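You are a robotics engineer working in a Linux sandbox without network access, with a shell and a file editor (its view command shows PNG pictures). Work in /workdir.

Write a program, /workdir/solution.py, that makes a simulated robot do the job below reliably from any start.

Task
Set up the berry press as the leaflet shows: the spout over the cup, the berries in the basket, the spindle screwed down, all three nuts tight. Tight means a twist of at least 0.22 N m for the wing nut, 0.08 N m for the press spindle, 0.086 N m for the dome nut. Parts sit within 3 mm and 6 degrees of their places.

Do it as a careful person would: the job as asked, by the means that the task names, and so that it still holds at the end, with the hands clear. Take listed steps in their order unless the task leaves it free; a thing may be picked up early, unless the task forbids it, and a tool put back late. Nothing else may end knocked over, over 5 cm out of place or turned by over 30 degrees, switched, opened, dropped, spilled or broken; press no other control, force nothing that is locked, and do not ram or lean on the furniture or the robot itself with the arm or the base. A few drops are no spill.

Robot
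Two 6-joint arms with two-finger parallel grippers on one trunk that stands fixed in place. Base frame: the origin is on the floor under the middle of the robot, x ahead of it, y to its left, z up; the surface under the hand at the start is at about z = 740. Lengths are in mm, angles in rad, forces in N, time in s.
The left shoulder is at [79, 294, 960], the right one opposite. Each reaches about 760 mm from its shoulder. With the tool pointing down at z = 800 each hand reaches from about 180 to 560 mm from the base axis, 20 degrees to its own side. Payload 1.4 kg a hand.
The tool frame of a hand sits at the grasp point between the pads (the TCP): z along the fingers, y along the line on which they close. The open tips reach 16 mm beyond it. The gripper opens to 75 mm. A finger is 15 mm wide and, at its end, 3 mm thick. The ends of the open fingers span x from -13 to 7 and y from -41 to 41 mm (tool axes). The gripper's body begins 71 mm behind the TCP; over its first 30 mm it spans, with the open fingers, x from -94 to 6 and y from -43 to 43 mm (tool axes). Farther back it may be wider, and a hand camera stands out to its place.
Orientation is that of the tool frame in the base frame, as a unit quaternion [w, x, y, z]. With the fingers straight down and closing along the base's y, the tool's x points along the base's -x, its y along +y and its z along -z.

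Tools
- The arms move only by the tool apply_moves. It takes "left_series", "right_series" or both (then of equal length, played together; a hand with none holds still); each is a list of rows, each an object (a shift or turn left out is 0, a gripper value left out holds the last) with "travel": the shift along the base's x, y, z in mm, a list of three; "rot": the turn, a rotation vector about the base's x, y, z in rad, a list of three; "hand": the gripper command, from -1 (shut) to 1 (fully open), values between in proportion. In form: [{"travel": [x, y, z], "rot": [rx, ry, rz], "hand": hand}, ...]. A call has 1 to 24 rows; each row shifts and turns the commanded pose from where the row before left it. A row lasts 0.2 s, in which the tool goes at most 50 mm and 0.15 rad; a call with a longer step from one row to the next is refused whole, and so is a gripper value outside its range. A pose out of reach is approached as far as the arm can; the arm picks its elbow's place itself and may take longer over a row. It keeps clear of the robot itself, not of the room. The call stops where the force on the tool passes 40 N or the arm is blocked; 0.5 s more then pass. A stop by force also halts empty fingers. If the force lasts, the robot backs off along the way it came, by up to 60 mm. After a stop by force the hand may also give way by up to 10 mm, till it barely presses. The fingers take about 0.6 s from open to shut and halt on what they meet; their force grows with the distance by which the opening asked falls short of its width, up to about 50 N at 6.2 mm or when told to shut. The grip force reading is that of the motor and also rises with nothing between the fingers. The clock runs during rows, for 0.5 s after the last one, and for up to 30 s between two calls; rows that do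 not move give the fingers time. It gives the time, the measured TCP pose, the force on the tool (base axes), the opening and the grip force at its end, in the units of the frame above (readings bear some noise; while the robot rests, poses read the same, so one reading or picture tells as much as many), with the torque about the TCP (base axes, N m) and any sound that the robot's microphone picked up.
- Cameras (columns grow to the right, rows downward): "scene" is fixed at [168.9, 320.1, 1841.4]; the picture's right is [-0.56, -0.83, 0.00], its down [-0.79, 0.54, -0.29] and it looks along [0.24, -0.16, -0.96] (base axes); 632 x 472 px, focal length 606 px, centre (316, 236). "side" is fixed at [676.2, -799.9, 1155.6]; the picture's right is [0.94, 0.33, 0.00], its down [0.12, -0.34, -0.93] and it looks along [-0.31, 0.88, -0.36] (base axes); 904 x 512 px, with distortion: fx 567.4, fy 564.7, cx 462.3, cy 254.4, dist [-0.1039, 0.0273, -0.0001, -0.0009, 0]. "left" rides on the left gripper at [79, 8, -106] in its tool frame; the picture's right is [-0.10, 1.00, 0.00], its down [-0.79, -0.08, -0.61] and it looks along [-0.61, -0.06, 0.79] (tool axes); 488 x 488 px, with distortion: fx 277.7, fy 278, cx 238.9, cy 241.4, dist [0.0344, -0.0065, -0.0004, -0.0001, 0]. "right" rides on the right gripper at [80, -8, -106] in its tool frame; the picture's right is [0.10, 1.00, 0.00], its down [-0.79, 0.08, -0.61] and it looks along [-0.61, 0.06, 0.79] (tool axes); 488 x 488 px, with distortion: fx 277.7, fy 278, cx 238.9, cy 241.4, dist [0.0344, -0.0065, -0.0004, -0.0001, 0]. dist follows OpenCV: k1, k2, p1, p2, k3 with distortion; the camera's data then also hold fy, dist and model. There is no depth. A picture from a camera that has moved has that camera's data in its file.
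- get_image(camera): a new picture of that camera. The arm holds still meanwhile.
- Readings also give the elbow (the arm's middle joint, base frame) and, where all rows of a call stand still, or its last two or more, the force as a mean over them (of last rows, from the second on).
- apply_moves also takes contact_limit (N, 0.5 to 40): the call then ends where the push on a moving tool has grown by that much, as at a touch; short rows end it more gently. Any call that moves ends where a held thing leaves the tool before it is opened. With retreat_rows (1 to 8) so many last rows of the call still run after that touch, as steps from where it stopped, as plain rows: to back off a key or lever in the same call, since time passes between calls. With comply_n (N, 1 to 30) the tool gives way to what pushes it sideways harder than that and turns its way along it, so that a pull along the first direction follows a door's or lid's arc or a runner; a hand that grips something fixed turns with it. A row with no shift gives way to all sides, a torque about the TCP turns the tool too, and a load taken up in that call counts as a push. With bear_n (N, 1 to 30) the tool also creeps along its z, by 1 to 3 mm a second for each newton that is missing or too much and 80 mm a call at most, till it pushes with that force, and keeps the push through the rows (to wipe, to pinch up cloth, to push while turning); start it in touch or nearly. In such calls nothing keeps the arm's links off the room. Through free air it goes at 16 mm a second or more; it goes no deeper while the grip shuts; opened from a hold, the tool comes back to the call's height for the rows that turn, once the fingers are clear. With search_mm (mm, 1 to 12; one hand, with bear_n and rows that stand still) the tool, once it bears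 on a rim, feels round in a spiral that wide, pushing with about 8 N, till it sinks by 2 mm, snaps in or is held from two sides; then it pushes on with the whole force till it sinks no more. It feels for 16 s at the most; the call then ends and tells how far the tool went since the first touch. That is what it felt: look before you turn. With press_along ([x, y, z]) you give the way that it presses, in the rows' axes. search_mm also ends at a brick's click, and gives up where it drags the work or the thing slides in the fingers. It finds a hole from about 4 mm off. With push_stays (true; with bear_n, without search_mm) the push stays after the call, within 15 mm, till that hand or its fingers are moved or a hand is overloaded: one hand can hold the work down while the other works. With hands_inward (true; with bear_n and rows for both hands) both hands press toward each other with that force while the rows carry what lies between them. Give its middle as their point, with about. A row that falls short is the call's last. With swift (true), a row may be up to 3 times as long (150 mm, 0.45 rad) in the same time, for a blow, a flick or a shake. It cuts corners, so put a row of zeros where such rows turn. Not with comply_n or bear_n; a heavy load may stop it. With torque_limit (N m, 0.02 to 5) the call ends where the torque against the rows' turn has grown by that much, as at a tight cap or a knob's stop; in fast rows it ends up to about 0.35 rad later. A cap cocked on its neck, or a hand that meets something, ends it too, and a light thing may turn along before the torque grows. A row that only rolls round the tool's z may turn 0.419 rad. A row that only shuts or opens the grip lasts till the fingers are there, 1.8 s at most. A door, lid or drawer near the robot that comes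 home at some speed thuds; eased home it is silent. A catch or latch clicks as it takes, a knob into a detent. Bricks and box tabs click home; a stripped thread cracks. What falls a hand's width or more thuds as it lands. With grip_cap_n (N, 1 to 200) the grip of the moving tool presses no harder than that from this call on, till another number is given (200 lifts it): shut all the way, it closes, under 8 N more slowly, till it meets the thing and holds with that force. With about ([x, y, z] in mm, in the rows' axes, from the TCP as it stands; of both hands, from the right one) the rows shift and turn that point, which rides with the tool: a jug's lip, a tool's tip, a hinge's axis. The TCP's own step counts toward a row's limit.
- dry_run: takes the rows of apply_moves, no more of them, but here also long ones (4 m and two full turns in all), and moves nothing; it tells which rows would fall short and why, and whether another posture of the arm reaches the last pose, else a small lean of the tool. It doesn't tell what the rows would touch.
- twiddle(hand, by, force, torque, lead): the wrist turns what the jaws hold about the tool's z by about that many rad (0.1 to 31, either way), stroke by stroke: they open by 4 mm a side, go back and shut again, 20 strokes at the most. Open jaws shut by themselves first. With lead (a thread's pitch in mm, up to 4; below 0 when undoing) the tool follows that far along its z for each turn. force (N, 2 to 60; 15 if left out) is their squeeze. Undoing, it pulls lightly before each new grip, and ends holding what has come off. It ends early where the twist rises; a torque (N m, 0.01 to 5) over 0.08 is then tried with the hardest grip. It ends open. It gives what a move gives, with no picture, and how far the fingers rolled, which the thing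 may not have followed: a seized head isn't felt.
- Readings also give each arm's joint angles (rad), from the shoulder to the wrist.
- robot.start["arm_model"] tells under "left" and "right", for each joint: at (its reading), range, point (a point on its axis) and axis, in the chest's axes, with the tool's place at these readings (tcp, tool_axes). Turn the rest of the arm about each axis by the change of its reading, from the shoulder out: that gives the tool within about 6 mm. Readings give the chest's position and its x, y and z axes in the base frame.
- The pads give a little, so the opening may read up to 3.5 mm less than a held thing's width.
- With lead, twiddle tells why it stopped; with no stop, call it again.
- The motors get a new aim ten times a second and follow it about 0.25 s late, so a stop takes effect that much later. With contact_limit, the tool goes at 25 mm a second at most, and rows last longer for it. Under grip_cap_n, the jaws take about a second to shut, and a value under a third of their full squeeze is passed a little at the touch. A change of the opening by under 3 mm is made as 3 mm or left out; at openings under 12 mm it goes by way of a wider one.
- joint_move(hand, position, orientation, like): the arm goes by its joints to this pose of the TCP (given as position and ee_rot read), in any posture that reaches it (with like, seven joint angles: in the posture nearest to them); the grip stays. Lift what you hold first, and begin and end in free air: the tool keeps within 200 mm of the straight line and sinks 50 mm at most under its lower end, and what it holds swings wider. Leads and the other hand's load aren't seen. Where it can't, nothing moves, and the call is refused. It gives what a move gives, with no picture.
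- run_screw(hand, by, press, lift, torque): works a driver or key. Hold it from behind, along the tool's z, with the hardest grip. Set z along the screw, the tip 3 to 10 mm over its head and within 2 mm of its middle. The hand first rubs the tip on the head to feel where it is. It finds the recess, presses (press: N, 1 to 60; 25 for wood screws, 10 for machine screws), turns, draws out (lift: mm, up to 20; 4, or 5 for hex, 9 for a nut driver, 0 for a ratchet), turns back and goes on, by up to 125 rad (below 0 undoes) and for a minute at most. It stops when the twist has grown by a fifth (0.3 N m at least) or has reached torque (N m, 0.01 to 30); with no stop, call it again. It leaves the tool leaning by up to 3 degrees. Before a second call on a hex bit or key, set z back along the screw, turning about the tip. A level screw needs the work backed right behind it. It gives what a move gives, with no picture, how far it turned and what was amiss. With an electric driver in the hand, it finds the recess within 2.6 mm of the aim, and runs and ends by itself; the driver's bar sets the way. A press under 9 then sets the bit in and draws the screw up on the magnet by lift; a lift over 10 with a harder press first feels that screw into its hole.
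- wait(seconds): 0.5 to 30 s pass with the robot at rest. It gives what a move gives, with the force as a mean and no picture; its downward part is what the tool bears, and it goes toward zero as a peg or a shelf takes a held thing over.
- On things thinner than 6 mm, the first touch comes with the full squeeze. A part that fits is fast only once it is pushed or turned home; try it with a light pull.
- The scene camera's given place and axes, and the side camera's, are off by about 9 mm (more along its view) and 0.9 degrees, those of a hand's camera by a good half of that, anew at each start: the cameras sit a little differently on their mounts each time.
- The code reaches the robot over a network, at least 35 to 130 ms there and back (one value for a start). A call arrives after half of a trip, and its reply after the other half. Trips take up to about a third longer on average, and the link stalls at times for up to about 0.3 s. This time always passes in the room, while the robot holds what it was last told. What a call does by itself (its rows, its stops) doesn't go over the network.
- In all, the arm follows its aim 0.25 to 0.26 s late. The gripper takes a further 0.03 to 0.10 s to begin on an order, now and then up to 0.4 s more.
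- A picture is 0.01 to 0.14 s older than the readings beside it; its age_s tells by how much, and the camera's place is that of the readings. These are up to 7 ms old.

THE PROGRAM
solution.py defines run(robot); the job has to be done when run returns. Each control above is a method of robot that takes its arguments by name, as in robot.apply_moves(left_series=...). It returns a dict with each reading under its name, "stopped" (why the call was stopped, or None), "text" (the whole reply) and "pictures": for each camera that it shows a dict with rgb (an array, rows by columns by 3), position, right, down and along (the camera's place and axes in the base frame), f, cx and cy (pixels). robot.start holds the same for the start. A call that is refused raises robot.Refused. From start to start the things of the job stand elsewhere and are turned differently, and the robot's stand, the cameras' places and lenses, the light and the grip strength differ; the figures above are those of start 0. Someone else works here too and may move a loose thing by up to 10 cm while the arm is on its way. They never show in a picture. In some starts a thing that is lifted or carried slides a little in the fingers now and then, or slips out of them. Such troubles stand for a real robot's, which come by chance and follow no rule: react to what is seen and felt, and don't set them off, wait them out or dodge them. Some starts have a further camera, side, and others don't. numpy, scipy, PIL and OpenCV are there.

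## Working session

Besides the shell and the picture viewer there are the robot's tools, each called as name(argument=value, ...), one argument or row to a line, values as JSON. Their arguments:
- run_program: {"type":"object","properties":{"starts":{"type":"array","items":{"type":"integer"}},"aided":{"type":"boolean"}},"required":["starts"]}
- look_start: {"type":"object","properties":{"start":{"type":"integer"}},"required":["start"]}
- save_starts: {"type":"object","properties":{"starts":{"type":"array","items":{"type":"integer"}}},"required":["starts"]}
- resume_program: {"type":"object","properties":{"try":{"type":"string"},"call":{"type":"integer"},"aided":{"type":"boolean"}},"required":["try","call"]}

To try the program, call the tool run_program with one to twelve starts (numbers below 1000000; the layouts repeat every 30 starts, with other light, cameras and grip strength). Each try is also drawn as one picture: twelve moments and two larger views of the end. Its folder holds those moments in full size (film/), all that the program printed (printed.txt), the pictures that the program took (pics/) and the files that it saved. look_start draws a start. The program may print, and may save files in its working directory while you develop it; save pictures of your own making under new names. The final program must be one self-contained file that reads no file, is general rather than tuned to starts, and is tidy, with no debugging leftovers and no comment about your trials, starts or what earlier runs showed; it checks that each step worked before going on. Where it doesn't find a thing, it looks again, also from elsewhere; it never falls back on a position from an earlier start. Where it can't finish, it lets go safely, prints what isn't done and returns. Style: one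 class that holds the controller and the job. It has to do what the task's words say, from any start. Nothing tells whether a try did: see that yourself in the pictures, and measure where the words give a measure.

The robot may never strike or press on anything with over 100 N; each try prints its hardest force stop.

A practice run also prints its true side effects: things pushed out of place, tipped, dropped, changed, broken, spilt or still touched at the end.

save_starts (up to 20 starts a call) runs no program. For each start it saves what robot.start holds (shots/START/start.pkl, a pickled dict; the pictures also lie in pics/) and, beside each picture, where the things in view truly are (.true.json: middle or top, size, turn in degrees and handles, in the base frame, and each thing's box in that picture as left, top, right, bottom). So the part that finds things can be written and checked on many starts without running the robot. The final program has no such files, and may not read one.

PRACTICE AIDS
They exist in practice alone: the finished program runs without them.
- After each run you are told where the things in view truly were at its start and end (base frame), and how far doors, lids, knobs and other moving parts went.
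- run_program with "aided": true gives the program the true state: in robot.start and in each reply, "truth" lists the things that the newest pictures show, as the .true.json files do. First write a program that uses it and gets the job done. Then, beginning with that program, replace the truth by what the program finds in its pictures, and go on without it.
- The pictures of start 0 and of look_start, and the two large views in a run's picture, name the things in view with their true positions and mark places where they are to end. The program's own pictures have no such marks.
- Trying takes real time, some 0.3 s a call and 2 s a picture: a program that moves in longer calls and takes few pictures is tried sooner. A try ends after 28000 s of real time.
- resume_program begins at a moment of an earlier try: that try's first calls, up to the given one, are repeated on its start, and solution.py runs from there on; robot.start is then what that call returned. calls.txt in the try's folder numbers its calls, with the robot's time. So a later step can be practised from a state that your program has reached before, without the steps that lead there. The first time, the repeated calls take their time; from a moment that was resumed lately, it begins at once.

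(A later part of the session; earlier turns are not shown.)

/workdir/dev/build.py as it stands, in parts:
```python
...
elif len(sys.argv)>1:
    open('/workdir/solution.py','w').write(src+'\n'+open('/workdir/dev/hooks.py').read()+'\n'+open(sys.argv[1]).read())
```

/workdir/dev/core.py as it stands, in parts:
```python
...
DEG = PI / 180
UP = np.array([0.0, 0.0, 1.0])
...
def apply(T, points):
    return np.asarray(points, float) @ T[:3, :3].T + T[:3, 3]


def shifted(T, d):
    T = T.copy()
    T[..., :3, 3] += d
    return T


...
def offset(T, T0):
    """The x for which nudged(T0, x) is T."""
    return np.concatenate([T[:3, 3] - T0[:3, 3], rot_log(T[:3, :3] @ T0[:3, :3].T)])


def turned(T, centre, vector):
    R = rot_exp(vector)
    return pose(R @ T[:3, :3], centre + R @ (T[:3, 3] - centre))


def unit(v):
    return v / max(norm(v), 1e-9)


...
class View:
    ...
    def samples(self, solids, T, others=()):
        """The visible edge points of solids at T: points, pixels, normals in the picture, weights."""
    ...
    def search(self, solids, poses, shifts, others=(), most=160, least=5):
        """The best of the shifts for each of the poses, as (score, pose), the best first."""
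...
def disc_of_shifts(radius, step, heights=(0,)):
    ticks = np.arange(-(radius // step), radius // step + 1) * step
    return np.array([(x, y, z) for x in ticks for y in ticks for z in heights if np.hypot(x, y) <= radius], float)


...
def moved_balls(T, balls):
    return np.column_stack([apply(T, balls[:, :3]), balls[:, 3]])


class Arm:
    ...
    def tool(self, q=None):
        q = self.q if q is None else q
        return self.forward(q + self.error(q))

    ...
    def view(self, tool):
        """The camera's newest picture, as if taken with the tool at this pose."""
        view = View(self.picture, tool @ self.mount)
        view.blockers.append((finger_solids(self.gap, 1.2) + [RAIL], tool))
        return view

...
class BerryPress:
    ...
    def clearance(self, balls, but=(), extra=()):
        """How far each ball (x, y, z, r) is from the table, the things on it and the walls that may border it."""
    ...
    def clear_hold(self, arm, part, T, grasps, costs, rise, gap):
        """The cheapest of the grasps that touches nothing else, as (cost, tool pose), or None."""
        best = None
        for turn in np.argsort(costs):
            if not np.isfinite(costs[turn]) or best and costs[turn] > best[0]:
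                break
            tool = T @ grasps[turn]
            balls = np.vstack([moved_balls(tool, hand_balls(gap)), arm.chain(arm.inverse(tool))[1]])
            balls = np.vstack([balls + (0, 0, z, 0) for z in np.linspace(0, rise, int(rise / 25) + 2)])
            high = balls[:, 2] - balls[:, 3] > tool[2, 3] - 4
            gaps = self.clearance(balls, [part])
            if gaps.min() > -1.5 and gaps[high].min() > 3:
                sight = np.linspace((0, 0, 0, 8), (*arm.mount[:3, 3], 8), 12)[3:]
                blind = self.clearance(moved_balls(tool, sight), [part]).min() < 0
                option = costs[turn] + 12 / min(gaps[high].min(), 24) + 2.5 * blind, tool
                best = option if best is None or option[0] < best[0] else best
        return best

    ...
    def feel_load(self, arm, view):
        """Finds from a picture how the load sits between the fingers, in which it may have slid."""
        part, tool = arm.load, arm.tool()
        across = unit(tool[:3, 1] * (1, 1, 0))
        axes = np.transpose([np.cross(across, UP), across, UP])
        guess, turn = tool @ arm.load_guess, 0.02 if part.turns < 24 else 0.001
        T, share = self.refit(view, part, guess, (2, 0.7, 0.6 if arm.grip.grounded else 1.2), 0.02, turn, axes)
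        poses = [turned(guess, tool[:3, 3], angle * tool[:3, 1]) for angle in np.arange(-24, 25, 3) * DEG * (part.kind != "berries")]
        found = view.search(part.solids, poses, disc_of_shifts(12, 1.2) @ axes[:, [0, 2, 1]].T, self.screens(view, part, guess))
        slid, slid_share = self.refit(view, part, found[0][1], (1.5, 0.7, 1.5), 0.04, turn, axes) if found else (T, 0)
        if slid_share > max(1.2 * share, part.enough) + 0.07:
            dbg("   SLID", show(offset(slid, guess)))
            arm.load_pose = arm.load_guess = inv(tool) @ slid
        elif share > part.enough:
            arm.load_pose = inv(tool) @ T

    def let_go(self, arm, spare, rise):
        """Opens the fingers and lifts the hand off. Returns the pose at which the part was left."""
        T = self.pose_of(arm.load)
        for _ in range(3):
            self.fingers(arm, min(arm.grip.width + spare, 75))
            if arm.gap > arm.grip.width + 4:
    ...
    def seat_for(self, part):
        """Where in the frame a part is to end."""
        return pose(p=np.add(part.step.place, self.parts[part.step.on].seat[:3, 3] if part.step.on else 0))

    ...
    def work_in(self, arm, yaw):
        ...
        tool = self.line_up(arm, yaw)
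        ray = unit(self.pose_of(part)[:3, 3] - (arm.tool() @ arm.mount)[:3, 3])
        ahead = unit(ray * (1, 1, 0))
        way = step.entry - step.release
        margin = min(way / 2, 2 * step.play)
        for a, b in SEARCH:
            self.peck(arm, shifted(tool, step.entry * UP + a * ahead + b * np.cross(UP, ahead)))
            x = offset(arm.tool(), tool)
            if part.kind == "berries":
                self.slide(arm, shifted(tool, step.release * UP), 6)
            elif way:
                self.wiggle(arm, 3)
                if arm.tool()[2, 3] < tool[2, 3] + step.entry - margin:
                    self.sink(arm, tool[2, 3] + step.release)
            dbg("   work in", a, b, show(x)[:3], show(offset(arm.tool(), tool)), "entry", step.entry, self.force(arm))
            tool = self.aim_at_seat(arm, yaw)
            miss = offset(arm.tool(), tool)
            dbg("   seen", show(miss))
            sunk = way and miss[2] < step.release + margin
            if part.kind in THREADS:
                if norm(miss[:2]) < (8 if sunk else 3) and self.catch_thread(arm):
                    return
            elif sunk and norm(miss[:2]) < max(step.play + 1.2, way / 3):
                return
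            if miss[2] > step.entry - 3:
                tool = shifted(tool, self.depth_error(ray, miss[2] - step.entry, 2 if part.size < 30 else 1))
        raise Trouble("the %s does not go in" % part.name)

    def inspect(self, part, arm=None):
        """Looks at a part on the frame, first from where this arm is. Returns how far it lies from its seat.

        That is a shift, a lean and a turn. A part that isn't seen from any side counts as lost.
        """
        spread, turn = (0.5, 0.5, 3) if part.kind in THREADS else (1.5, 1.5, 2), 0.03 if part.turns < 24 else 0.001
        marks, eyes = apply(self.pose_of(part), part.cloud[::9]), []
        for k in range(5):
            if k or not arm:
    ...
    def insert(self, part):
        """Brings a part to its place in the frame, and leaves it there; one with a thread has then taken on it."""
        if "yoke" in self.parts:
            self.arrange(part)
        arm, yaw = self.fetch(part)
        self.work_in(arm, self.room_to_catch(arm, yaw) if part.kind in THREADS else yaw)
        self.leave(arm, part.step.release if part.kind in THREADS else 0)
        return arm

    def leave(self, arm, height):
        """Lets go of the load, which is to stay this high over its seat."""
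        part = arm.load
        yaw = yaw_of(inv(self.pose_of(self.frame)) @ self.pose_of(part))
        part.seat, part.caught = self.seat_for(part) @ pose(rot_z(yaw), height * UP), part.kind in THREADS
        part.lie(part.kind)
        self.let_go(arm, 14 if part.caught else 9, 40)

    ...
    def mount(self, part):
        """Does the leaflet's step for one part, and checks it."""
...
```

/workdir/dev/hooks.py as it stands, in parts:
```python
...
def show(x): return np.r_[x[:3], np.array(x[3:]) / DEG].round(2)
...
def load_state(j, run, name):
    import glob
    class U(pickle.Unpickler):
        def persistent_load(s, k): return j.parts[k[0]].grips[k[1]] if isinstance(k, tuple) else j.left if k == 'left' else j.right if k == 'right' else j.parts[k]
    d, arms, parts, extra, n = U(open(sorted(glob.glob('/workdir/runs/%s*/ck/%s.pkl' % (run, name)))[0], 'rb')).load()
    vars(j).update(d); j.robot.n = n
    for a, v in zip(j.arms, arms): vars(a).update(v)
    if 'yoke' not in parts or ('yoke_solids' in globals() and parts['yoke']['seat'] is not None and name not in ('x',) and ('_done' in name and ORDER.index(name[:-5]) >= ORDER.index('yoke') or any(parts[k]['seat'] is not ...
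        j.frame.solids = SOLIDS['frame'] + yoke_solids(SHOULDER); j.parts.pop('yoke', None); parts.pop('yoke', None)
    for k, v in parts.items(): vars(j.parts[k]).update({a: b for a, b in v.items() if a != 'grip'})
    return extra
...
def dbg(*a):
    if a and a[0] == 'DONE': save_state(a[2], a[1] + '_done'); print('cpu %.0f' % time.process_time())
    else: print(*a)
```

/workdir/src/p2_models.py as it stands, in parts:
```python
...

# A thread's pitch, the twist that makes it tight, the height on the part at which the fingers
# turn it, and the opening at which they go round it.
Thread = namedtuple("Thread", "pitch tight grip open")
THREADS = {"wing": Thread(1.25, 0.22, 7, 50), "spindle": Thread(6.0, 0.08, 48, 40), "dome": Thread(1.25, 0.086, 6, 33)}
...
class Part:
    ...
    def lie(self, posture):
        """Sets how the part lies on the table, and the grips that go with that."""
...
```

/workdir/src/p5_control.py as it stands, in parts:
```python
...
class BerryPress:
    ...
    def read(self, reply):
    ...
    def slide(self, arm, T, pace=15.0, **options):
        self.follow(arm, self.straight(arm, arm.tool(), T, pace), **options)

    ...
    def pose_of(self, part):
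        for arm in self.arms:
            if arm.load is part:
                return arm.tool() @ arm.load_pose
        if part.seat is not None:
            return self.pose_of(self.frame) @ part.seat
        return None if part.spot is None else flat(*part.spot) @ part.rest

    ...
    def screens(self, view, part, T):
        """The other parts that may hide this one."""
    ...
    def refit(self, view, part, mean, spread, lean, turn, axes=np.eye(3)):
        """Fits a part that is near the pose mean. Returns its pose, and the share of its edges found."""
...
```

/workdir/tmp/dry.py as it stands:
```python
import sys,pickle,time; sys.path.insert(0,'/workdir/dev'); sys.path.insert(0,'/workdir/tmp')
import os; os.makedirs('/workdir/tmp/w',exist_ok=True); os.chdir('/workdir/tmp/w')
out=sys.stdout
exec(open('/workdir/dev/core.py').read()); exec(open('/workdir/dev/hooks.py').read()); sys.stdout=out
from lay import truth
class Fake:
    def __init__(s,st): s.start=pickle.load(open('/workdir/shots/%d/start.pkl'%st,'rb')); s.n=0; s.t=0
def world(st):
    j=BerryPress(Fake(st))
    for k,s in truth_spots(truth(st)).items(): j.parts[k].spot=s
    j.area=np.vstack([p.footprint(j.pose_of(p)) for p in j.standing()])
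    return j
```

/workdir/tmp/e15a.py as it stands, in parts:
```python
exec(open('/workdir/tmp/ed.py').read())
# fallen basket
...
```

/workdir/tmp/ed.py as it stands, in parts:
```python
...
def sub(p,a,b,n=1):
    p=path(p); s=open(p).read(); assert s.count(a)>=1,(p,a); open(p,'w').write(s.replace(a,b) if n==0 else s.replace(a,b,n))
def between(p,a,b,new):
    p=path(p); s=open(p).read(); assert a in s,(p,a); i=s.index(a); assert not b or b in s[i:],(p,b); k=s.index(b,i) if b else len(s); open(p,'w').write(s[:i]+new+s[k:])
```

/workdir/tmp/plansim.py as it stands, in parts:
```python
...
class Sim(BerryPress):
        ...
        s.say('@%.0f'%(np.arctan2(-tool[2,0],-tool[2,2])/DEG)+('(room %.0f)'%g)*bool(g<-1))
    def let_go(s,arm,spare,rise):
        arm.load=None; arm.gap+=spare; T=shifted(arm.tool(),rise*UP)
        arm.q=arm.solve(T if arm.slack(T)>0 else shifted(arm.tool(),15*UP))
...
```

```bash
cd /workdir && cat > tmp/e15b.py <<'E'
exec(open('/workdir/tmp/ed.py').read())
sub('p6','''                sight = np.linspace((0, 0, 0, 8), (*arm.mount[:3, 3], 8), 12)[3:]
                blind = self.clearance(moved_balls(tool, sight), [part]).min() < 0
''','''                sight = np.linspace((0, 0, 0, 6), (*arm.mount[:3, 3], 6), 16)[3:]
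                blind = self.clearance(moved_balls(shifted(tool, (rise - 15) * UP), sight), [part]).min() < 0
''')
between('p7','''        guess, turn = tool @ arm.load_guess''','''    def let_go''','''        guess, turn = tool @ arm.load_guess, 0.02 if part.turns < 24 else 0.001
        others = self.screens(view, part, guess)
        if view.samples(part.solids, guess, others)[3].sum() < 40:
            return
        T, share = self.refit(view, part, guess, (2, 0.7, 0.6 if arm.grip.grounded else 1.2), 0.02, turn, axes)
        poses = [turned(guess, tool[:3, 3], angle * tool[:3, 1]) for angle in np.arange(-24, 25, 3) * DEG * (part.kind != "berries")]
        found = view.search(part.solids, poses, disc_of_shifts(12, 1.2) @ axes[:, [0, 2, 1]].T, others)
        start = max(found, key=lambda item: item[0] - 0.2 * norm(offset(item[1], guess)[3:]))[1]
        slid, slid_share = self.refit(view, part, start, (1.5, 0.7, 1.5), 0.04, turn, axes)
        if slid_share > max(1.2 * share, part.enough) + 0.07 + 0.6 * norm(offset(slid, guess)[3:]):
            dbg("   SLID", show(offset(slid, guess)))
            arm.load_pose = arm.load_guess = inv(tool) @ slid
        elif share > part.enough:
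            arm.load_pose = inv(tool) @ T

''')
sub('p7','''            if part.kind == "berries":
                self.slide(arm, shifted(tool, step.release * UP), 6)
''','''            if part.kind == "berries":
                tips = apply(inv(arm.load_pose), 15 * UP)[2]
                self.slide(arm, shifted(tool, max(step.release, step.entry + 4 - tips) * UP), 6)
''')
sub('p7','''            sunk = way and miss[2] < step.release + margin
''','''            sunk = way and miss[2] < step.release + max(margin, way / 4)
''')
sub('p7','''    def inspect(self, part, arm=None):''','''    def centre(self, arm):
        """Shifts the seated load within its play toward its place in the frame, lest the plays of the parts add up."""
        part, frame = arm.load, arm.bias @ self.pose_of(self.frame)
        seen = (self.pose_of(part)[:2, 3] + (frame @ self.seat_for(part))[:2, 3]) / 2
        way = apply(frame, part.step.place)[:2] - seen
        dbg("   centre", way)
        if norm(way) > 0.7:
            self.slide(arm, shifted(arm.tool(), (*2.3 * unit(way), 0)), 1)

    def inspect(self, part, arm=None):''')
sub('pb','''        self.leave(arm, part.step.release if part.kind in THREADS else 0)
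''','''        if part.kind in STACK:
            self.centre(arm)
        self.leave(arm, part.step.release if part.kind in THREADS else 0)
''')
sub('p2','''
# A thread's pitch''','''STACK = ("pan", "disc", "basket", "plate")

# A thread's pitch''')
sub('dev/hooks.py',"""vars(j.parts[k]).update({a: b for a, b in v.items() if a != 'grip'})""","""vars(j.parts[k]).update({a: b for a, b in v.items() if a != 'grip'}); j.parts[k].lie(j.parts[k].posture)""")
E
python3 tmp/e15b.py && python3 dev/build.py && sed -n '/^STEPS/,/^THREADS/p' src/p2_models.py | tail -12; cat tmp/plansim.py
```

```text
    "wing 1": Step(None, (-POST_X, 0, SHOULDER + 15.5), 12.4, 7.8, 1.5),
    "wing 2": Step(None, (POST_X, 0, SHOULDER + 15.5), 12.4, 7.8, 1.5),
    "spindle": Step(None, (0, 0, SHOULDER - 12), 32.2, 24.3, 1.5),
    "handle": Step("spindle", (0, 0, 56.1), 17.9, 0, 1.5),
    "dome": Step("spindle", (0, 0, 66.9), 7.1, 7.1, 1.5),
}
STACK = ("pan", "disc", "basket", "plate")

# A thread's pitch, the twist that makes it tight, the height on the part at which the fingers
# turn it, and the opening at which they go round it.
Thread = namedtuple("Thread", "pitch tight grip open")
THREADS = {"wing": Thread(1.25, 0.22, 7, 50), "spindle": Thread(6.0, 0.08, 48, 40), "dome": Thread(1.25, 0.086, 6, 33)}
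exec(open('/workdir/tmp/dry.py').read())
class Sim(BerryPress):
    def say(s,*a): s.log.append(' '.join(str(x) for x in a))
    def travel(s,arm,goal,gap=None):
        c,nar=s.route(arm,goal,max(gap or 0,arm.gap)); p,w=s.resample(arm,c,10,.1); r=s.room(arm,p,max(gap or 0,arm.gap)).min()
        if r<1 or nar: s.say('(tight %.0f)'%r)
        arm.q=arm.solve(goal); arm.gap=gap or arm.gap
    def take(s,arm,part,grip,grasp):
        s.make_way(arm); T=s.pose_of(part); s.travel(arm,shifted(T@grasp,part.lift(grip)*UP),grip.open)
        arm.q=arm.solve(shifted(T@grasp,.5*part.lift(grip)*UP)); arm.load,arm.grip,arm.load_pose,arm.gap=part,grip,inv(grasp),grip.width; part.spot=None
        s.say(part.name+':'+arm.name[0]+'%.0f'%(np.arctan2(-(T@grasp)[2,0],-(T@grasp)[2,2])/DEG)+'L'*(grip is not part.grip)); return True
    def put_down(s,arm,T,tool):
        s.travel(arm,shifted(tool,18*UP)); p=arm.load; arm.load=None; L=T@inv(p.rest); p.spot=np.array([*L[:2,3],yaw_of(L)]); arm.q=arm.solve(shifted(tool,p.lift(arm.grip)*UP)); s.say('>')
    def draw(s,pull):
        arm=pull.arm; s.make_way(arm); s.travel(arm,shifted(s.post_hold(arm,apply(s.pose_of(s.frame),(pull.post,0,0))),50*UP),44)
        s.frame.spot=s.towed(s.frame.spot,pull.post,pull.heading,np.array(min(pull.length,140))); s.say('PULL%.0f'%min(pull.length,140))
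        arm.q=arm.solve(shifted(s.post_hold(arm,apply(s.pose_of(s.frame),(pull.post,0,0))),50*UP))
    def work_in(s,arm,yaw):
        tool=s.pose_of(s.frame)@s.seat_for(arm.load)@pose(rot_z(yaw))@inv(arm.load_pose); s.travel(arm,shifted(tool,(arm.load.step.entry+11)*UP))
        tool=shifted(tool,arm.load.step.release*UP); arm.q=arm.solve(tool); g=s.room(arm,[arm.q],arm.grip.width+9,load=False)[0]
        s.say('@%.0f'%(np.arctan2(-tool[2,0],-tool[2,2])/DEG)+('(room %.0f)'%g)*bool(g<-1))
    def let_go(s,arm,spare,rise):
        arm.load=None; arm.gap+=spare; T=shifted(arm.tool(),rise*UP)
        arm.q=arm.solve(T if arm.slack(T)>0 else shifted(arm.tool(),15*UP))
    def inspect(s,part,arm=None): return np.zeros(5)
    def screw_down(s,part):
        arm,hold,lo,hi=s.screwing_hold(part); s.say('S%s%.0f'%(arm.name[0],(hi-lo)/DEG)); part.seat=s.seat_for(part)
import builtins
dbg=lambda *a:None
def sim(st,prep=None):
    j=Sim(Fake(st)); j.log=[]
    for k,s in truth_spots(truth(st)).items(): j.parts[k].spot=s; j.parts[k].trust=9
    corners=apply(j.table,[(*c,0) for c in (TABLE_HALF-35)*list(product((-1,1),repeat=2))])
    j.area=np.vstack([corners[:,:2],*[p.footprint(j.pose_of(p)) for p in j.standing()]])
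    if prep: prep(j)
    t=time.time()
    try:
        for a in j.arms: j.park(a)
        for n in STEPS:
            for a in j.arms: a.tried=[]
            j.mount(j.parts[n])
    except Trouble as e: j.say('TROUBLE',n,e)
    print(st,'%.0fs'%(time.time()-t),' '.join(j.log),flush=True)
if __name__=='__main__':
    for st in eval(sys.argv[1]): sim(st)
```

```bash
cd /workdir && ls && ls src dev && wc -l src/* && cat tmp/plansim.py && cat dev/build.py && cat dev/t_f.py && cat dev/t_x.py
```

```text
dev
pics
runs
shots
solution.py
src
start0
tmp
dev:
__pycache__
build.py
cal_finger.py
cal_frame.py
cal_parts.py
calls.py
core.py
ends.py
ex.py
geo.py
hooks.py
log.py
mount.py
ovs.py
pecks.py
pics.py
recs.py
replay.py
sheet.py
t_a.py
t_b.py
t_drag.py
t_drag2.py
t_dry.py
t_env.py
t_f.py
t_s.py
t_sysid.py
t_v.py
t_x.py
tune.py
vis.py

src:
p1_geometry.py
p2_models.py
p3_vision.py
p4_arm.py
p5_control.py
p6_plan.py
p7_handle.py
p8_screw.py
p9_drag.py
pa_survey.py
pb_job.py
   244 src/p1_geometry.py
   215 src/p2_models.py
   315 src/p3_vision.py
   159 src/p4_arm.py
   316 src/p5_control.py
   264 src/p6_plan.py
   323 src/p7_handle.py
   129 src/p8_screw.py
   136 src/p9_drag.py
   191 src/pa_survey.py
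   124 src/pb_job.py
  2416 total
exec(open('/workdir/tmp/dry.py').read())
class Sim(BerryPress):
    def say(s,*a): s.log.append(' '.join(str(x) for x in a))
    def travel(s,arm,goal,gap=None):
        c,nar=s.route(arm,goal,max(gap or 0,arm.gap)); p,w=s.resample(arm,c,10,.1); r=s.room(arm,p,max(gap or 0,arm.gap)).min()
        if r<1 or nar: s.say('(tight %.0f)'%r)
        arm.q=arm.solve(goal); arm.gap=gap or arm.gap
    def take(s,arm,part,grip,grasp):
        s.make_way(arm); T=s.pose_of(part); s.travel(arm,shifted(T@grasp,part.lift(grip)*UP),grip.open)
        arm.q=arm.solve(shifted(T@grasp,.5*part.lift(grip)*UP)); arm.load,arm.grip,arm.load_pose,arm.gap=part,grip,inv(grasp),grip.width; part.spot=None
        s.say(part.name+':'+arm.name[0]+'%.0f'%(np.arctan2(-(T@grasp)[2,0],-(T@grasp)[2,2])/DEG)+'L'*(grip is not part.grip)); return True
    def put_down(s,arm,T,tool):
        s.travel(arm,shifted(tool,18*UP)); p=arm.load; arm.load=None; L=T@inv(p.rest); p.spot=np.array([*L[:2,3],yaw_of(L)]); arm.q=arm.solve(shifted(tool,p.lift(arm.grip)*UP)); s.say('>')
    def draw(s,pull):
        arm=pull.arm; s.make_way(arm); s.travel(arm,shifted(s.post_hold(arm,apply(s.pose_of(s.frame),(pull.post,0,0))),50*UP),44)
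        s.frame.spot=s.towed(s.frame.spot,pull.post,pull.heading,np.array(min(pull.length,140))); s.say('PULL%.0f'%min(pull.length,140))
        arm.q=arm.solve(shifted(s.post_hold(arm,apply(s.pose_of(s.frame),(pull.post,0,0))),50*UP))
    def work_in(s,arm,yaw):
        tool=s.pose_of(s.frame)@s.seat_for(arm.load)@pose(rot_z(yaw))@inv(arm.load_pose); s.travel(arm,shifted(tool,(arm.load.step.entry+11)*UP))
        tool=shifted(tool,arm.load.step.release*UP); arm.q=arm.solve(tool); g=s.room(arm,[arm.q],arm.grip.width+9,load=False)[0]
        s.say('@%.0f'%(np.arctan2(-tool[2,0],-tool[2,2])/DEG)+('(room %.0f)'%g)*bool(g<-1))
    def let_go(s,arm,spare,rise):
        arm.load=None; arm.gap+=spare; T=shifted(arm.tool(),rise*UP)
        arm.q=arm.solve(T if arm.slack(T)>0 else shifted(arm.tool(),15*UP))
    def inspect(s,part,arm=None): return np.zeros(5)
    def screw_down(s,part):
        arm,hold,lo,hi=s.screwing_hold(part); s.say('S%s%.0f'%(arm.name[0],(hi-lo)/DEG)); part.seat=s.seat_for(part)
import builtins
dbg=lambda *a:None
def sim(st,prep=None):
    j=Sim(Fake(st)); j.log=[]
    for k,s in truth_spots(truth(st)).items(): j.parts[k].spot=s; j.parts[k].trust=9
    corners=apply(j.table,[(*c,0) for c in (TABLE_HALF-35)*list(product((-1,1),repeat=2))])
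    j.area=np.vstack([corners[:,:2],*[p.footprint(j.pose_of(p)) for p in j.standing()]])
    if prep: prep(j)
    t=time.time()
    try:
        for a in j.arms: j.park(a)
        for n in STEPS:
            for a in j.arms: a.tried=[]
            j.mount(j.parts[n])
    except Trouble as e: j.say('TROUBLE',n,e)
    print(st,'%.0fs'%(time.time()-t),' '.join(j.log),flush=True)
if __name__=='__main__':
    for st in eval(sys.argv[1]): sim(st)
import glob,sys
src=''.join(open(f).read() for f in sorted(glob.glob('/workdir/src/p*.py')))
open('/workdir/dev/core.py','w').write(src)
if len(sys.argv)>1 and sys.argv[1]=='final':
    open('/workdir/solution.py','w').write(src)
elif len(sys.argv)>1:
    open('/workdir/solution.py','w').write(src+'\n'+open('/workdir/dev/hooks.py').read()+'\n'+open(sys.argv[1]).read())

def run(robot):
    robot = Counting(robot); j = BerryPress(robot)
    _survey = j.survey
    def survey():
        _survey(); save_state(j, 'survey')
        print('SPOTS', {p.name: (None if p.spot is None else p.spot.round(1).tolist(), round(p.trust, 1)) for p in j.parts.values()})
    j.survey = survey
    try:
        j.work()
    except Exception:
        print('CRASH', traceback.format_exc())
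    print('END t', robot.t, 'cpu', time.process_time(), 'calls', robot.n)

def run(robot):
    robot = Counting(robot)
    ft = globals()['find_table']; globals()['find_table'] = lambda v: (0, 0, 0)
    robot.start = dict(robot.start); robot.start['pictures'] = pickle.load(open('/workdir/shots/25/start.pkl', 'rb'))['pictures']
    j = BerryPress(robot); load_state(j, '050_start115', 'survey'); j.read(robot.start); arm = j.left
    def status(r): print(r['time_s'], r['left_position'], r['left_joint angles'], r['left_contact_force'], r['left_elbow'], r.get('stopped'))
    def pic():
        v = j.look(arm); p = arm.picture; F = j.pose_of(j.frame)
        H, S = j.expect(arm, j.frame); d = np.zeros(len(j.covariance)); d[arm.slot] = ERROR_SPREAD ** 2
        T, _, sh = v.hunt(j.frame.solids, F, F, S + H * d @ H.T, [])
        print('  PIC', np.round(p['position'], 1), p.get('age_s'), 'share %.2f' % sh, show(offset(T, F)), arm.q)
    status(robot.start); pic()
    for i in range(4):
        status(j.read(robot.wait(seconds=0.5)))
    pic()
    status(j.read(robot.wait(seconds=3))); pic()
    for d in ([-4, 0, 0], [-4, 0, 0], [-4, 0, 0], [-8, 0, 0], [-8, 0, 0], [-15, 0, 0], [15, 0, 0], [8, 0, 0], [8, 0, 0], [4, 0, 0], [4, 0, 0], [4, 0, 0]):
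        status(j.read(robot.apply_moves(left_series=[{'travel': d}, {'travel': [0, 0, 0]}, {'travel': [0, 0, 0]}]))); pic()
```

```bash
cd /workdir && sed -i 's/^    def inspect(s,part,arm=None): return np.zeros(5)/&\n    def centre(s,arm): pass/' tmp/plansim.py && python3 dev/build.py && (python3 tmp/plansim.py "range(0,15)" > tmp/ps_a.txt 2>&1 &) ; (cd /workdir && python3 tmp/plansim.py "range(15,30)" > tmp/ps_b.txt 2>&1 &) ; cat src/p5_control.py src/pb_job.py
```

```text
# ---------------------------------------------------------------- the job

RELAY_COST = 9
CATCH = 0.5
FOUND, SURE = 1.5, 3.5
SPOUT = 0.17
TRIES = 8
POOR_SIGHT, FAIR_SIGHT, GOOD_SIGHT = 60, 78, 115
AWKWARD = 8
SHORT, STUCK = "out of reach", "the arm was blocked;"
SEARCH = [(0, 0), (0, 0), (2.5, 0), (-2.5, 0), (0, 2), (0, -2), (0, 0), (5, 0), (-5, 0), *product((2.5, -2.5), (2.2, -2.2))]

# A part's way in one hand: the tool's pose on it at the start, then the poses of part and tool at the end.
Leg = namedtuple("Leg", "cost arm grip grasp place tool last")
# A straight pull on the post at this x of the frame, and the spots through which the frame goes.
Pull = namedtuple("Pull", "arm post heading length spots")


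class Trouble(Exception):
    """A step did not go as it should."""


class BerryPress:
    def __init__(self, robot):
        self.robot = robot
        self.left, self.right = self.arms = Arm("left", slice(0, 10)), Arm("right", slice(10, 20))
        names = ["frame", "holder", "leaflet", *STEPS]
        self.parts = {name: Part(name, slice(20 + 3 * i, 23 + 3 * i)) for i, name in enumerate(names)}
        self.frame = self.parts["frame"]
        self.covariance = np.diag(np.concatenate([ERROR_SPREAD, ERROR_SPREAD, np.ones(3 * len(names))]) ** 2)
        self.table = flat(*find_table(View(robot.start["pictures"]["scene"])))
        self.area = self.reply = None
        self.read(robot.start)
        for arm in self.arms:
            arm.command = arm.forward(arm.q)

    # ------------------------------------------------------------ controls

    def read(self, reply):
        self.reply = reply
        for arm in self.arms:
            w, *v = unit(np.array(reply[arm.name + "_ee_rot"], float))
            R = rot_exp(2 * np.arctan2(norm(v), w) * unit(np.array(v)))
            arm.q = arm.inverse(pose(R, reply[arm.name + "_position"]))
            arm.gap = reply[arm.name + "_finger_gap"]
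        return reply

    def force(self, arm):
        return np.array(self.reply[arm.name + "_contact_force"], float)

    def twist(self, arm):
        return self.reply[arm.name + "_moment"][2]

    def send(self, arm, commands, gaps=None, **options):
        """Commands a series of readings, a row for each. Returns why it stopped, if it did."""
        rows, last = [], arm.command
        for i, q in enumerate(commands):
            T = arm.forward(np.clip(q, JOINT_LOW, JOINT_HIGH))
            step = offset(T, last)
            n = int(max(norm(step[:3]) / 49, norm(step[3:]) / (0.44 if options.get("swift") else 0.148))) + 1
            row = {"travel": (step[:3] / n).tolist(), "rot": (step[3:] / n).tolist()}
            if gaps is not None and gaps[i] is not None:
                row["hand"] = float(np.clip(gaps[i] / 37.5 - 1, -1, 1))
            rows += [row] * n
            last = T
        for i in range(0, len(rows), 24):
            arm.calls += 1
            reply = self.read(self.robot.apply_moves(**{arm.name + "_series": rows[i:i + 24]}, **options))
            if reply["stopped"] or SHORT in reply["text"]:
                arm.command = arm.forward(arm.q)
                if not reply["stopped"]:
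                    dbg("   SHORT", [line for line in reply["text"].split("\n") if SHORT in line])
                    self.resync(arm)
                return reply["stopped"] or SHORT
        arm.command = last
        return None

    def resync(self, arm):
        """The robot's commanded pose creeps from call to call; this sets it to what it is meant to be."""
        v = rot_log(arm.command[:3, :3])
        turn = [float(np.cos(norm(v) / 2)), *(np.sin(norm(v) / 2) * unit(v)).tolist()]
        try:
            self.read(self.robot.joint_move(hand=arm.name, position=arm.command[:3, 3].tolist(), orientation=turn,
                                            like=np.insert(arm.inverse(arm.command), 2, 0).tolist()))
            arm.calls = 0
        except self.robot.Refused:
            pass

    def commands(self, arm, path, force=0):
        """The commands that lead the joints through these readings against friction and the load's weight."""
        commands, ways, path = [], np.zeros(6), np.array([arm.q, *path])
        for i, q in enumerate(path[1:]):
            ahead = path[i + 1:] - path[i]
            far = np.abs(ahead) > 0.003
            ways = np.where(far.any(0), np.sign(ahead[far.argmax(0), range(6)]), ways)
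            commands.append(q + ways * arm.friction(q) + arm.push(q, force))
        return commands

    def follow(self, arm, path, gap=None, force=0, **options):
        """Leads the joints through a series of readings. Friction may hold them up once; any other stop is trouble."""
        for again in (False, True):
            stopped = self.send(arm, self.commands(arm, path, force), [gap] * len(path), **options)
            if not stopped:
                return
            if again or STUCK not in stopped:
                raise Trouble("the %s arm was stopped: %s" % (arm.name, stopped))
            self.resync(arm)
            path = path[norm(np.array(path) - arm.q, axis=1).argmin():]

    @staticmethod
    def straight(arm, start, end, pace):
        """Readings along a straight line, about pace mm apart and closer toward the end."""
        step = offset(end, start)
        n = int(max(norm(step[:3]) / pace, norm(step[3:]) / 0.12)) + 1
        shares = [*np.arange(1, n) / n, 1 - 0.45 / n, 1 - 0.15 / n, 1] if norm(step[:3]) > 5 * n else np.arange(1, n + 1) / n
        return [arm.solve(nudged(start, step * share)) for share in shares]

    def slide(self, arm, T, pace=15.0, **options):
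        self.follow(arm, self.straight(arm, arm.tool(), T, pace), **options)

    def rise(self, arm, height):
        """Lifts the tool by this much: straight up where the arm has the reach."""
        T = arm.tool()
        self.slide(arm, arm.tool(self.raised(arm, T, T[2, 3] + height, min(arm.slack(T) - 0.05, 0.1))))

    def land(self, arm, T, lead=(), tolerance=2.0):
        """Follows the readings in lead, then comes down on the pose T; again if it ends too high or aside."""
        target = T
        for _ in range(3):
            self.follow(arm, [*lead, *(arm.solve(shifted(target, h * UP)) for h in (8, 4, 1.5, 0))])
            miss = offset(T, arm.tool())[:3]
            dbg("   land", miss)
            if np.abs(miss).max() < tolerance:
                break
            target, lead = shifted(target, 0.6 * miss), [arm.solve(shifted(T, 9 * UP))]
        return miss

    def fingers(self, arm, gap, squeeze=200):
        if self.send(arm, [arm.q, arm.q], [None, gap], grip_cap_n=squeeze):
            self.send(arm, [arm.q], [gap], grip_cap_n=squeeze)

    # ------------------------------------------------------------ where things are

    def pose_of(self, part):
        for arm in self.arms:
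            if arm.load is part:
                return arm.tool() @ arm.load_pose
        if part.seat is not None:
            return self.pose_of(self.frame) @ part.seat
        return None if part.spot is None else flat(*part.spot) @ part.rest

    def standing(self, but=()):
        """The parts with known places that are in no hand."""
        return [part for part in self.parts.values()
                if (part.spot is not None or part.seat is not None) and part not in but]

    def unsettle(self, part, spread, turn):
        """Forgets what is known of a part's spot, but for this much."""
        self.covariance[part.slot] = self.covariance[:, part.slot] = 0
        self.covariance[part.slot, part.slot] = np.diag([spread, spread, turn]) ** 2

    def look(self, arm):
        arm.picture = self.robot.get_image(camera=arm.name)["pictures"][arm.name]
        return arm.view(arm.tool())

    def outlook(self, arm, tool):
        """How much of the frame's edges the hand's camera has in view with the tool at this pose."""
        others = [(part.solids, self.pose_of(part)) for part in self.standing([self.frame])]
        if arm.load:
            others.append((arm.load.solids, tool @ arm.load_pose))
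        return arm.view(tool).samples(self.frame.solids, self.pose_of(self.frame), others)[3].sum()

    def screens(self, view, part, T):
        """The other parts that may hide this one."""
        eye = view.T[:3, 3]
        found = []
        for other in self.standing([part]) + [arm.load for arm in self.arms if arm.load not in (None, part)]:
            place = self.pose_of(other)
            ray, to = T[:3, 3] - eye, place[:3, 3] - eye
            if norm(to - ray * np.clip(to @ ray / (ray @ ray), 0, 1)) < part.size + other.size:
                found.append((other.solids, place))
        return found

    @staticmethod
    def fit_mount(views, nominal, mount):
        """Refines a camera's pose on its hand from (view, fingers) pairs. Returns the share of edges found, and the pose."""
        prior = np.diag(1 / np.array([4, 4, 4, 0.005, 0.005, 0.005]) ** 2)
        for spread in (4, 3, 2, 1.5, 1, 1):
            rows = []
            for view, solids in views:
                view.T = mount
                points, pixels, normals, weights = view.samples(solids, pose())
                distance, clear = view.nearest_edges(pixels, normals, spread)
                G = np.stack([((pixels - view.project(points + 0.01 * e)) * normals).sum(1) * 100 for e in np.eye(3)], 1)
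                rows.append(np.column_stack([G, np.cross(points - mount[:3, 3], G), distance, weights * clear, weights]))
            rows = np.vstack(rows)
            J, distance, x = rows[:, :6], rows[:, 6], np.zeros(6)
            for _ in range(4):
                trust = rows[:, 7] / (1 + (2 * (distance - J @ x) / spread) ** 2) ** 1.5 * 1.3 / spread ** 2
                x = np.linalg.solve(J.T * trust @ J + prior, J.T * trust @ distance - prior @ offset(mount, nominal))
            mount = nudged(mount, x)
        return (rows[:, 7] * (np.abs(distance - J @ x) < 0.7)).sum() / rows[:, 8].sum(), mount

    def find_mount(self, arm):
        """Finds where the camera sits on the hand from pictures of the fingers at two openings."""
        views, starts = [], []
        for gap in (30, 75):
            self.fingers(arm, gap)
            view, solids = self.look(arm), finger_solids(gap)
            view.T, view.blockers = arm.mount, []
            views.append((view, solids))
            for depth in (-12, -6, 0, 6, 12):
                starts.append(view.search(solids, [pose()], disc_of_shifts(16, 0.5, [depth]) @ arm.mount[:3, :3].T)[0][1])
        arm.mount = max((self.fit_mount(views, arm.mount, inv(T) @ arm.mount) for T in starts), key=lambda fit: fit[0])[1]

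    def expect(self, arm, part):
        """How a part's seeming pose depends on what is unknown, and the covariance of that pose."""
        p = self.pose_of(part)[:3, 3]
        J = arm.jacobian(arm.q, p)
        H = np.zeros((6, len(self.covariance)))
        H[:, arm.slot] = -np.hstack([J, J[:, 1:5] * arm.levers(arm.q)])
        H[:, part.slot] = np.transpose([np.eye(6)[0], np.eye(6)[1], [part.spot[1] - p[1], p[0] - part.spot[0], 0, 0, 0, 1]])
        noise = np.repeat((0.3, 0.003), 3) + straightness(arm.q) * np.repeat((30, 0.1), 3)
        return H, H @ self.covariance @ H.T + J * PLAY ** 2 @ J.T + np.diag(noise) ** 2

    def sight(self, arm, view, part, start=None, hopeless=0.0):
        """Fits a part on the table to a hand's picture, and learns from it about the part and the arm.

        Returns where the part is for this hand, or None where it isn't seen as expected. A frame
        that fits badly, but for more than the hopeless share, puts the arm's calibration in doubt.
        """
        mean = self.pose_of(part)
        H, S = self.expect(arm, part)
        others = self.screens(view, part, mean)
        if part is self.frame and view.samples(part.solids, mean, others)[3].sum() < POOR_SIGHT:
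            dbg("   poor sight")
            return None
        if start is None:
            radius = np.clip(2.5 * np.sqrt(max(S[0, 0], S[1, 1])), 4, 45)
            turn = 0 if part.yaws > 4 else min(2.5 * np.sqrt(S[5, 5]), PI)
            step = min(3 / part.size, 0.2) * (1 + turn)
            poses = [flat(*part.spot + (0, 0, k * step)) @ part.rest for k in np.arange(-(turn // step), turn // step + 1)]
            heights = np.array([-1.5, 0, 1.5]) * np.sqrt(S[2, 2]) if S[2, 2] > 9 else [0]
            found = view.search(part.solids, poses, disc_of_shifts(radius, max(1.0, radius / 22), heights), others)
            start = found[0][1] if found else mean
        spreads = (6, 4, 3, 2, 1.5, 1, 1) if S[3, 3] + S[4, 4] > 0.02 ** 2 and part.size > 60 else (3, 2, 1.5, 1.2, 1, 1)
        T, left, share = view.fit(part.solids, start, mean, S, others, spreads)
        if part is self.frame and hopeless < share < 0.6:
            doubt = np.zeros(len(self.covariance))
            doubt[arm.slot], doubt[part.slot] = ERROR_SPREAD ** 2, (12 ** 2, 12 ** 2, 0.06 ** 2)
            rival = view.hunt(part.solids, T, mean, S + H * doubt @ H.T, others)
            dbg("   hunt %.2f %.2f" % (share, rival[2]))
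            if rival[2] > max(share + 0.06 + 0.006 * norm(offset(rival[0], T)[:3]), 0.52):
                dbg("   RECAL", show(offset(rival[0], T)))
                (T, left, share), S = rival, S + H * doubt @ H.T
                self.covariance += np.diag(doubt)
        x = offset(T, mean)
        self.note(view, part, T, others, share, x, x @ inv(S) @ x)
        if share < part.enough * (1 if part is self.frame else 0.8) or x @ inv(S) @ x > 30:
            return None
        gain = self.covariance @ H.T @ inv(S)
        self.covariance -= gain @ (S - left) @ gain.T
        change, before = gain @ x, arm.tool()
        for each in self.arms:
            each.errors += change[each.slot]
        for each in self.parts.values():
            if each.spot is not None:
                each.spot += change[each.slot]
        shift = arm.tool() @ inv(before)
        view.T = shift @ view.T
        view.blockers[-1] = view.blockers[-1][0], arm.tool()
        if part is self.frame:
            arm.bias = shift @ T @ inv(self.pose_of(part))
        return shift @ T

    def pinpoint(self, arm, part):
        """Finds a part near its known place in a new picture. Returns where it is for this hand, or None."""
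        if part.seat is not None:
            return self.look_at_press(arm)[1] @ part.seat
        view, known = self.look(arm), self.pose_of(part)
        others = self.screens(view, part, known)
        odds, T = view.match_near(part, known, others)
        matches = [(odds + 2, T)] + view.match(part, np.append(part.spot[:2], TABLE), 45, others)
        dbg("   pinpoint", [(round(float(odds), 1), part.spot_at(T) - part.spot) for odds, T in matches])
        matches = [(odds + 2 * (abs(part.spot_at(T) - part.spot)[2] < 0.3), T) for odds, T in matches if odds > -1.2]
        if not matches:
            return None
        T = max(matches, key=lambda match: match[0])[1] @ inv(part.rest)
        part.spot = part.spot_at(T @ part.rest)
        self.unsettle(part, 10, 0.15)
        return self.sight(arm, view, part, flat(*part.spot, T[2, 3]) @ part.rest)

    def refit(self, view, part, mean, spread, lean, turn, axes=np.eye(3)):
        """Fits a part that is near the pose mean. Returns its pose, and the share of its edges found."""
        others = self.screens(view, part, mean)
        covariance = np.diag([0, 0, 0, lean, lean, turn]) ** 2.0
        covariance[:3, :3] = axes * np.square(spread) @ axes.T
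        shifts = disc_of_shifts(2.5, 0.25) * spread @ axes.T
        step = 2 / part.size
        poses = [mean @ pose(rot_z(k * step)) for k in np.arange(-(2 * turn // step), 2 * turn // step + 1)]
        found = view.search(part.solids, poses, shifts, others)
        if not found:
            return mean, 0.0
        T, _, share = view.fit(part.solids, found[0][1], mean, covariance, others)
        if part.kind == "pan":
            score, start = max(view.spout_turns(part, T, 0.35, others), key=lambda item: item[0], default=(0, T))
            dbg("   spout %.2f %.1f" % (score, offset(start, T)[5] / DEG))
            if score > SPOUT:
                T, _, share = view.fit(part.solids, start, mean @ inv(T) @ start, covariance, others)
        self.note(view, part, T, others, share, offset(T, mean), 0)
        return T, share

    def note(self, *_):
        pass

    # ------------------------------------------------------------ the steps

    def arrange(self, part):
        """Moves the frame if a part's step needs it. The yoke covers the posts, so its step is the last chance."""
        last = part.name == "yoke"
        for each in self.standing() if last else [part]:
            if each.grips and each.seat is None and self.take_cost(each) > AWKWARD:
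                self.move_frame(partial(self.crowding, each))
        if last or min(costs.min() for costs, _ in self.end_holds(part).values()) > 3.4:
            self.move_frame(self.overreach)

    def insert(self, part):
        """Brings a part to its place in the frame, and leaves it there; one with a thread has then taken on it."""
        if "yoke" in self.parts:
            self.arrange(part)
        arm, yaw = self.fetch(part)
        self.work_in(arm, self.room_to_catch(arm, yaw) if part.kind in THREADS else yaw)
        if part.kind in STACK:
            self.centre(arm)
        self.leave(arm, part.step.release if part.kind in THREADS else 0)
        return arm

    def leave(self, arm, height):
        """Lets go of the load, which is to stay this high over its seat."""
        part = arm.load
        yaw = yaw_of(inv(self.pose_of(self.frame)) @ self.pose_of(part))
        part.seat, part.caught = self.seat_for(part) @ pose(rot_z(yaw), height * UP), part.kind in THREADS
        part.lie(part.kind)
        self.let_go(arm, 14 if part.caught else 9, 40)

    def recover(self, part):
        """Looks for what is lost; for the part of this step first on its seat, if it was last near that."""
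        if part.trust < FOUND and part.spot is not None and self.frame.trust >= FOUND:
            seat = self.seat_for(part) @ pose(p=part.step.release * UP * (part.kind in THREADS))
            if norm(part.spot[:2] - (self.pose_of(self.frame) @ seat)[:2, 3]) < 25:
                part.spot, part.seat = None, seat
        if part.seat is not None and (part.caught or part.trust < FOUND):
            try:
                self.inspect(part)
            except Trouble as trouble:
                print("Trouble:", trouble)
        lost = [each for each in self.parts.values() if each.trust < FOUND and each.seat is None and each.name != "leaflet"]
        if lost:
            self.find_again(lost)

    def mount(self, part):
        """Does the leaflet's step for one part, and checks it."""
        for thing in (self.frame, part):
            if thing.trust < FOUND:
                raise Trouble("the %s is not found" % thing.name)
        if part.kind in THREADS:
            if not part.caught:
                self.insert(part)
            self.screw_down(part)
        elif part.seat is None or not self.sits_right(part):
            if not self.sits_right(part, self.insert(part)):
                raise Trouble("the %s does not sit right" % part.name)
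        part.seat[2, 3] = self.seat_for(part)[2, 3]
        if part.name == "yoke":
            self.frame.solids = self.frame.solids + yoke_solids(SHOULDER)
            del self.parts["yoke"]

    def free_hand(self, arm):
        """After trouble, gets a hand clear of the work, and puts down what it still holds."""
        arm.command = arm.forward(arm.q)
        self.resync(arm)
        part = arm.load
        if part:
            self.fingers(arm, 0, arm.grip.squeeze)
            if arm.gap < 0.35 * arm.grip.width:
                self.lose(part)
        if not arm.load:
            self.fingers(arm, min(arm.gap + 16, 75))
            return self.rise(arm, 30)
        miss = (inv(self.pose_of(self.frame) @ self.seat_for(part)) @ self.pose_of(part))[:3, 3]
        if norm(miss[:2]) < 15 and miss[2] < part.step.entry + 5:
            if self.stays_put(arm):
                return self.leave(arm, miss[2])
            self.rise(arm, part.step.entry + 10 - miss[2])
        self.set_down(arm)

    def persist(self, step, *parts):
        """Tries a step again after trouble, with the hands freed and whatever is lost sought anew."""
        for arm in self.arms:
            arm.tried = []
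        for attempt in range(TRIES):
            try:
                if attempt:
                    for arm in self.arms:
                        self.free_hand(arm)
                    for part in parts:
                        self.recover(part)
                return step(*parts)
            except (Trouble, self.robot.Refused) as trouble:
                print("Trouble:", trouble)
        raise Trouble("%d tries failed" % TRIES)

    def withdraw(self):
        """Leaves both hands empty and clear of the work."""
        for arm in self.arms:
            self.free_hand(arm)
        for arm in self.arms:
            self.park(arm)

    def work(self):
        to_do = list(STEPS)
        try:
            self.persist(self.survey)
            while to_do:
                self.persist(self.mount, self.parts[to_do[0]])
                dbg("DONE", to_do[0], self)
                del to_do[0]
            print("The press is set up.")
        except Trouble as trouble:
            print("Not done: %s (%s)." % (", ".join(to_do), trouble))
        try:
            self.persist(self.withdraw)
        except Trouble:
            print("The hands could not be withdrawn.")


def run(robot):
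    BerryPress(robot).work()
```

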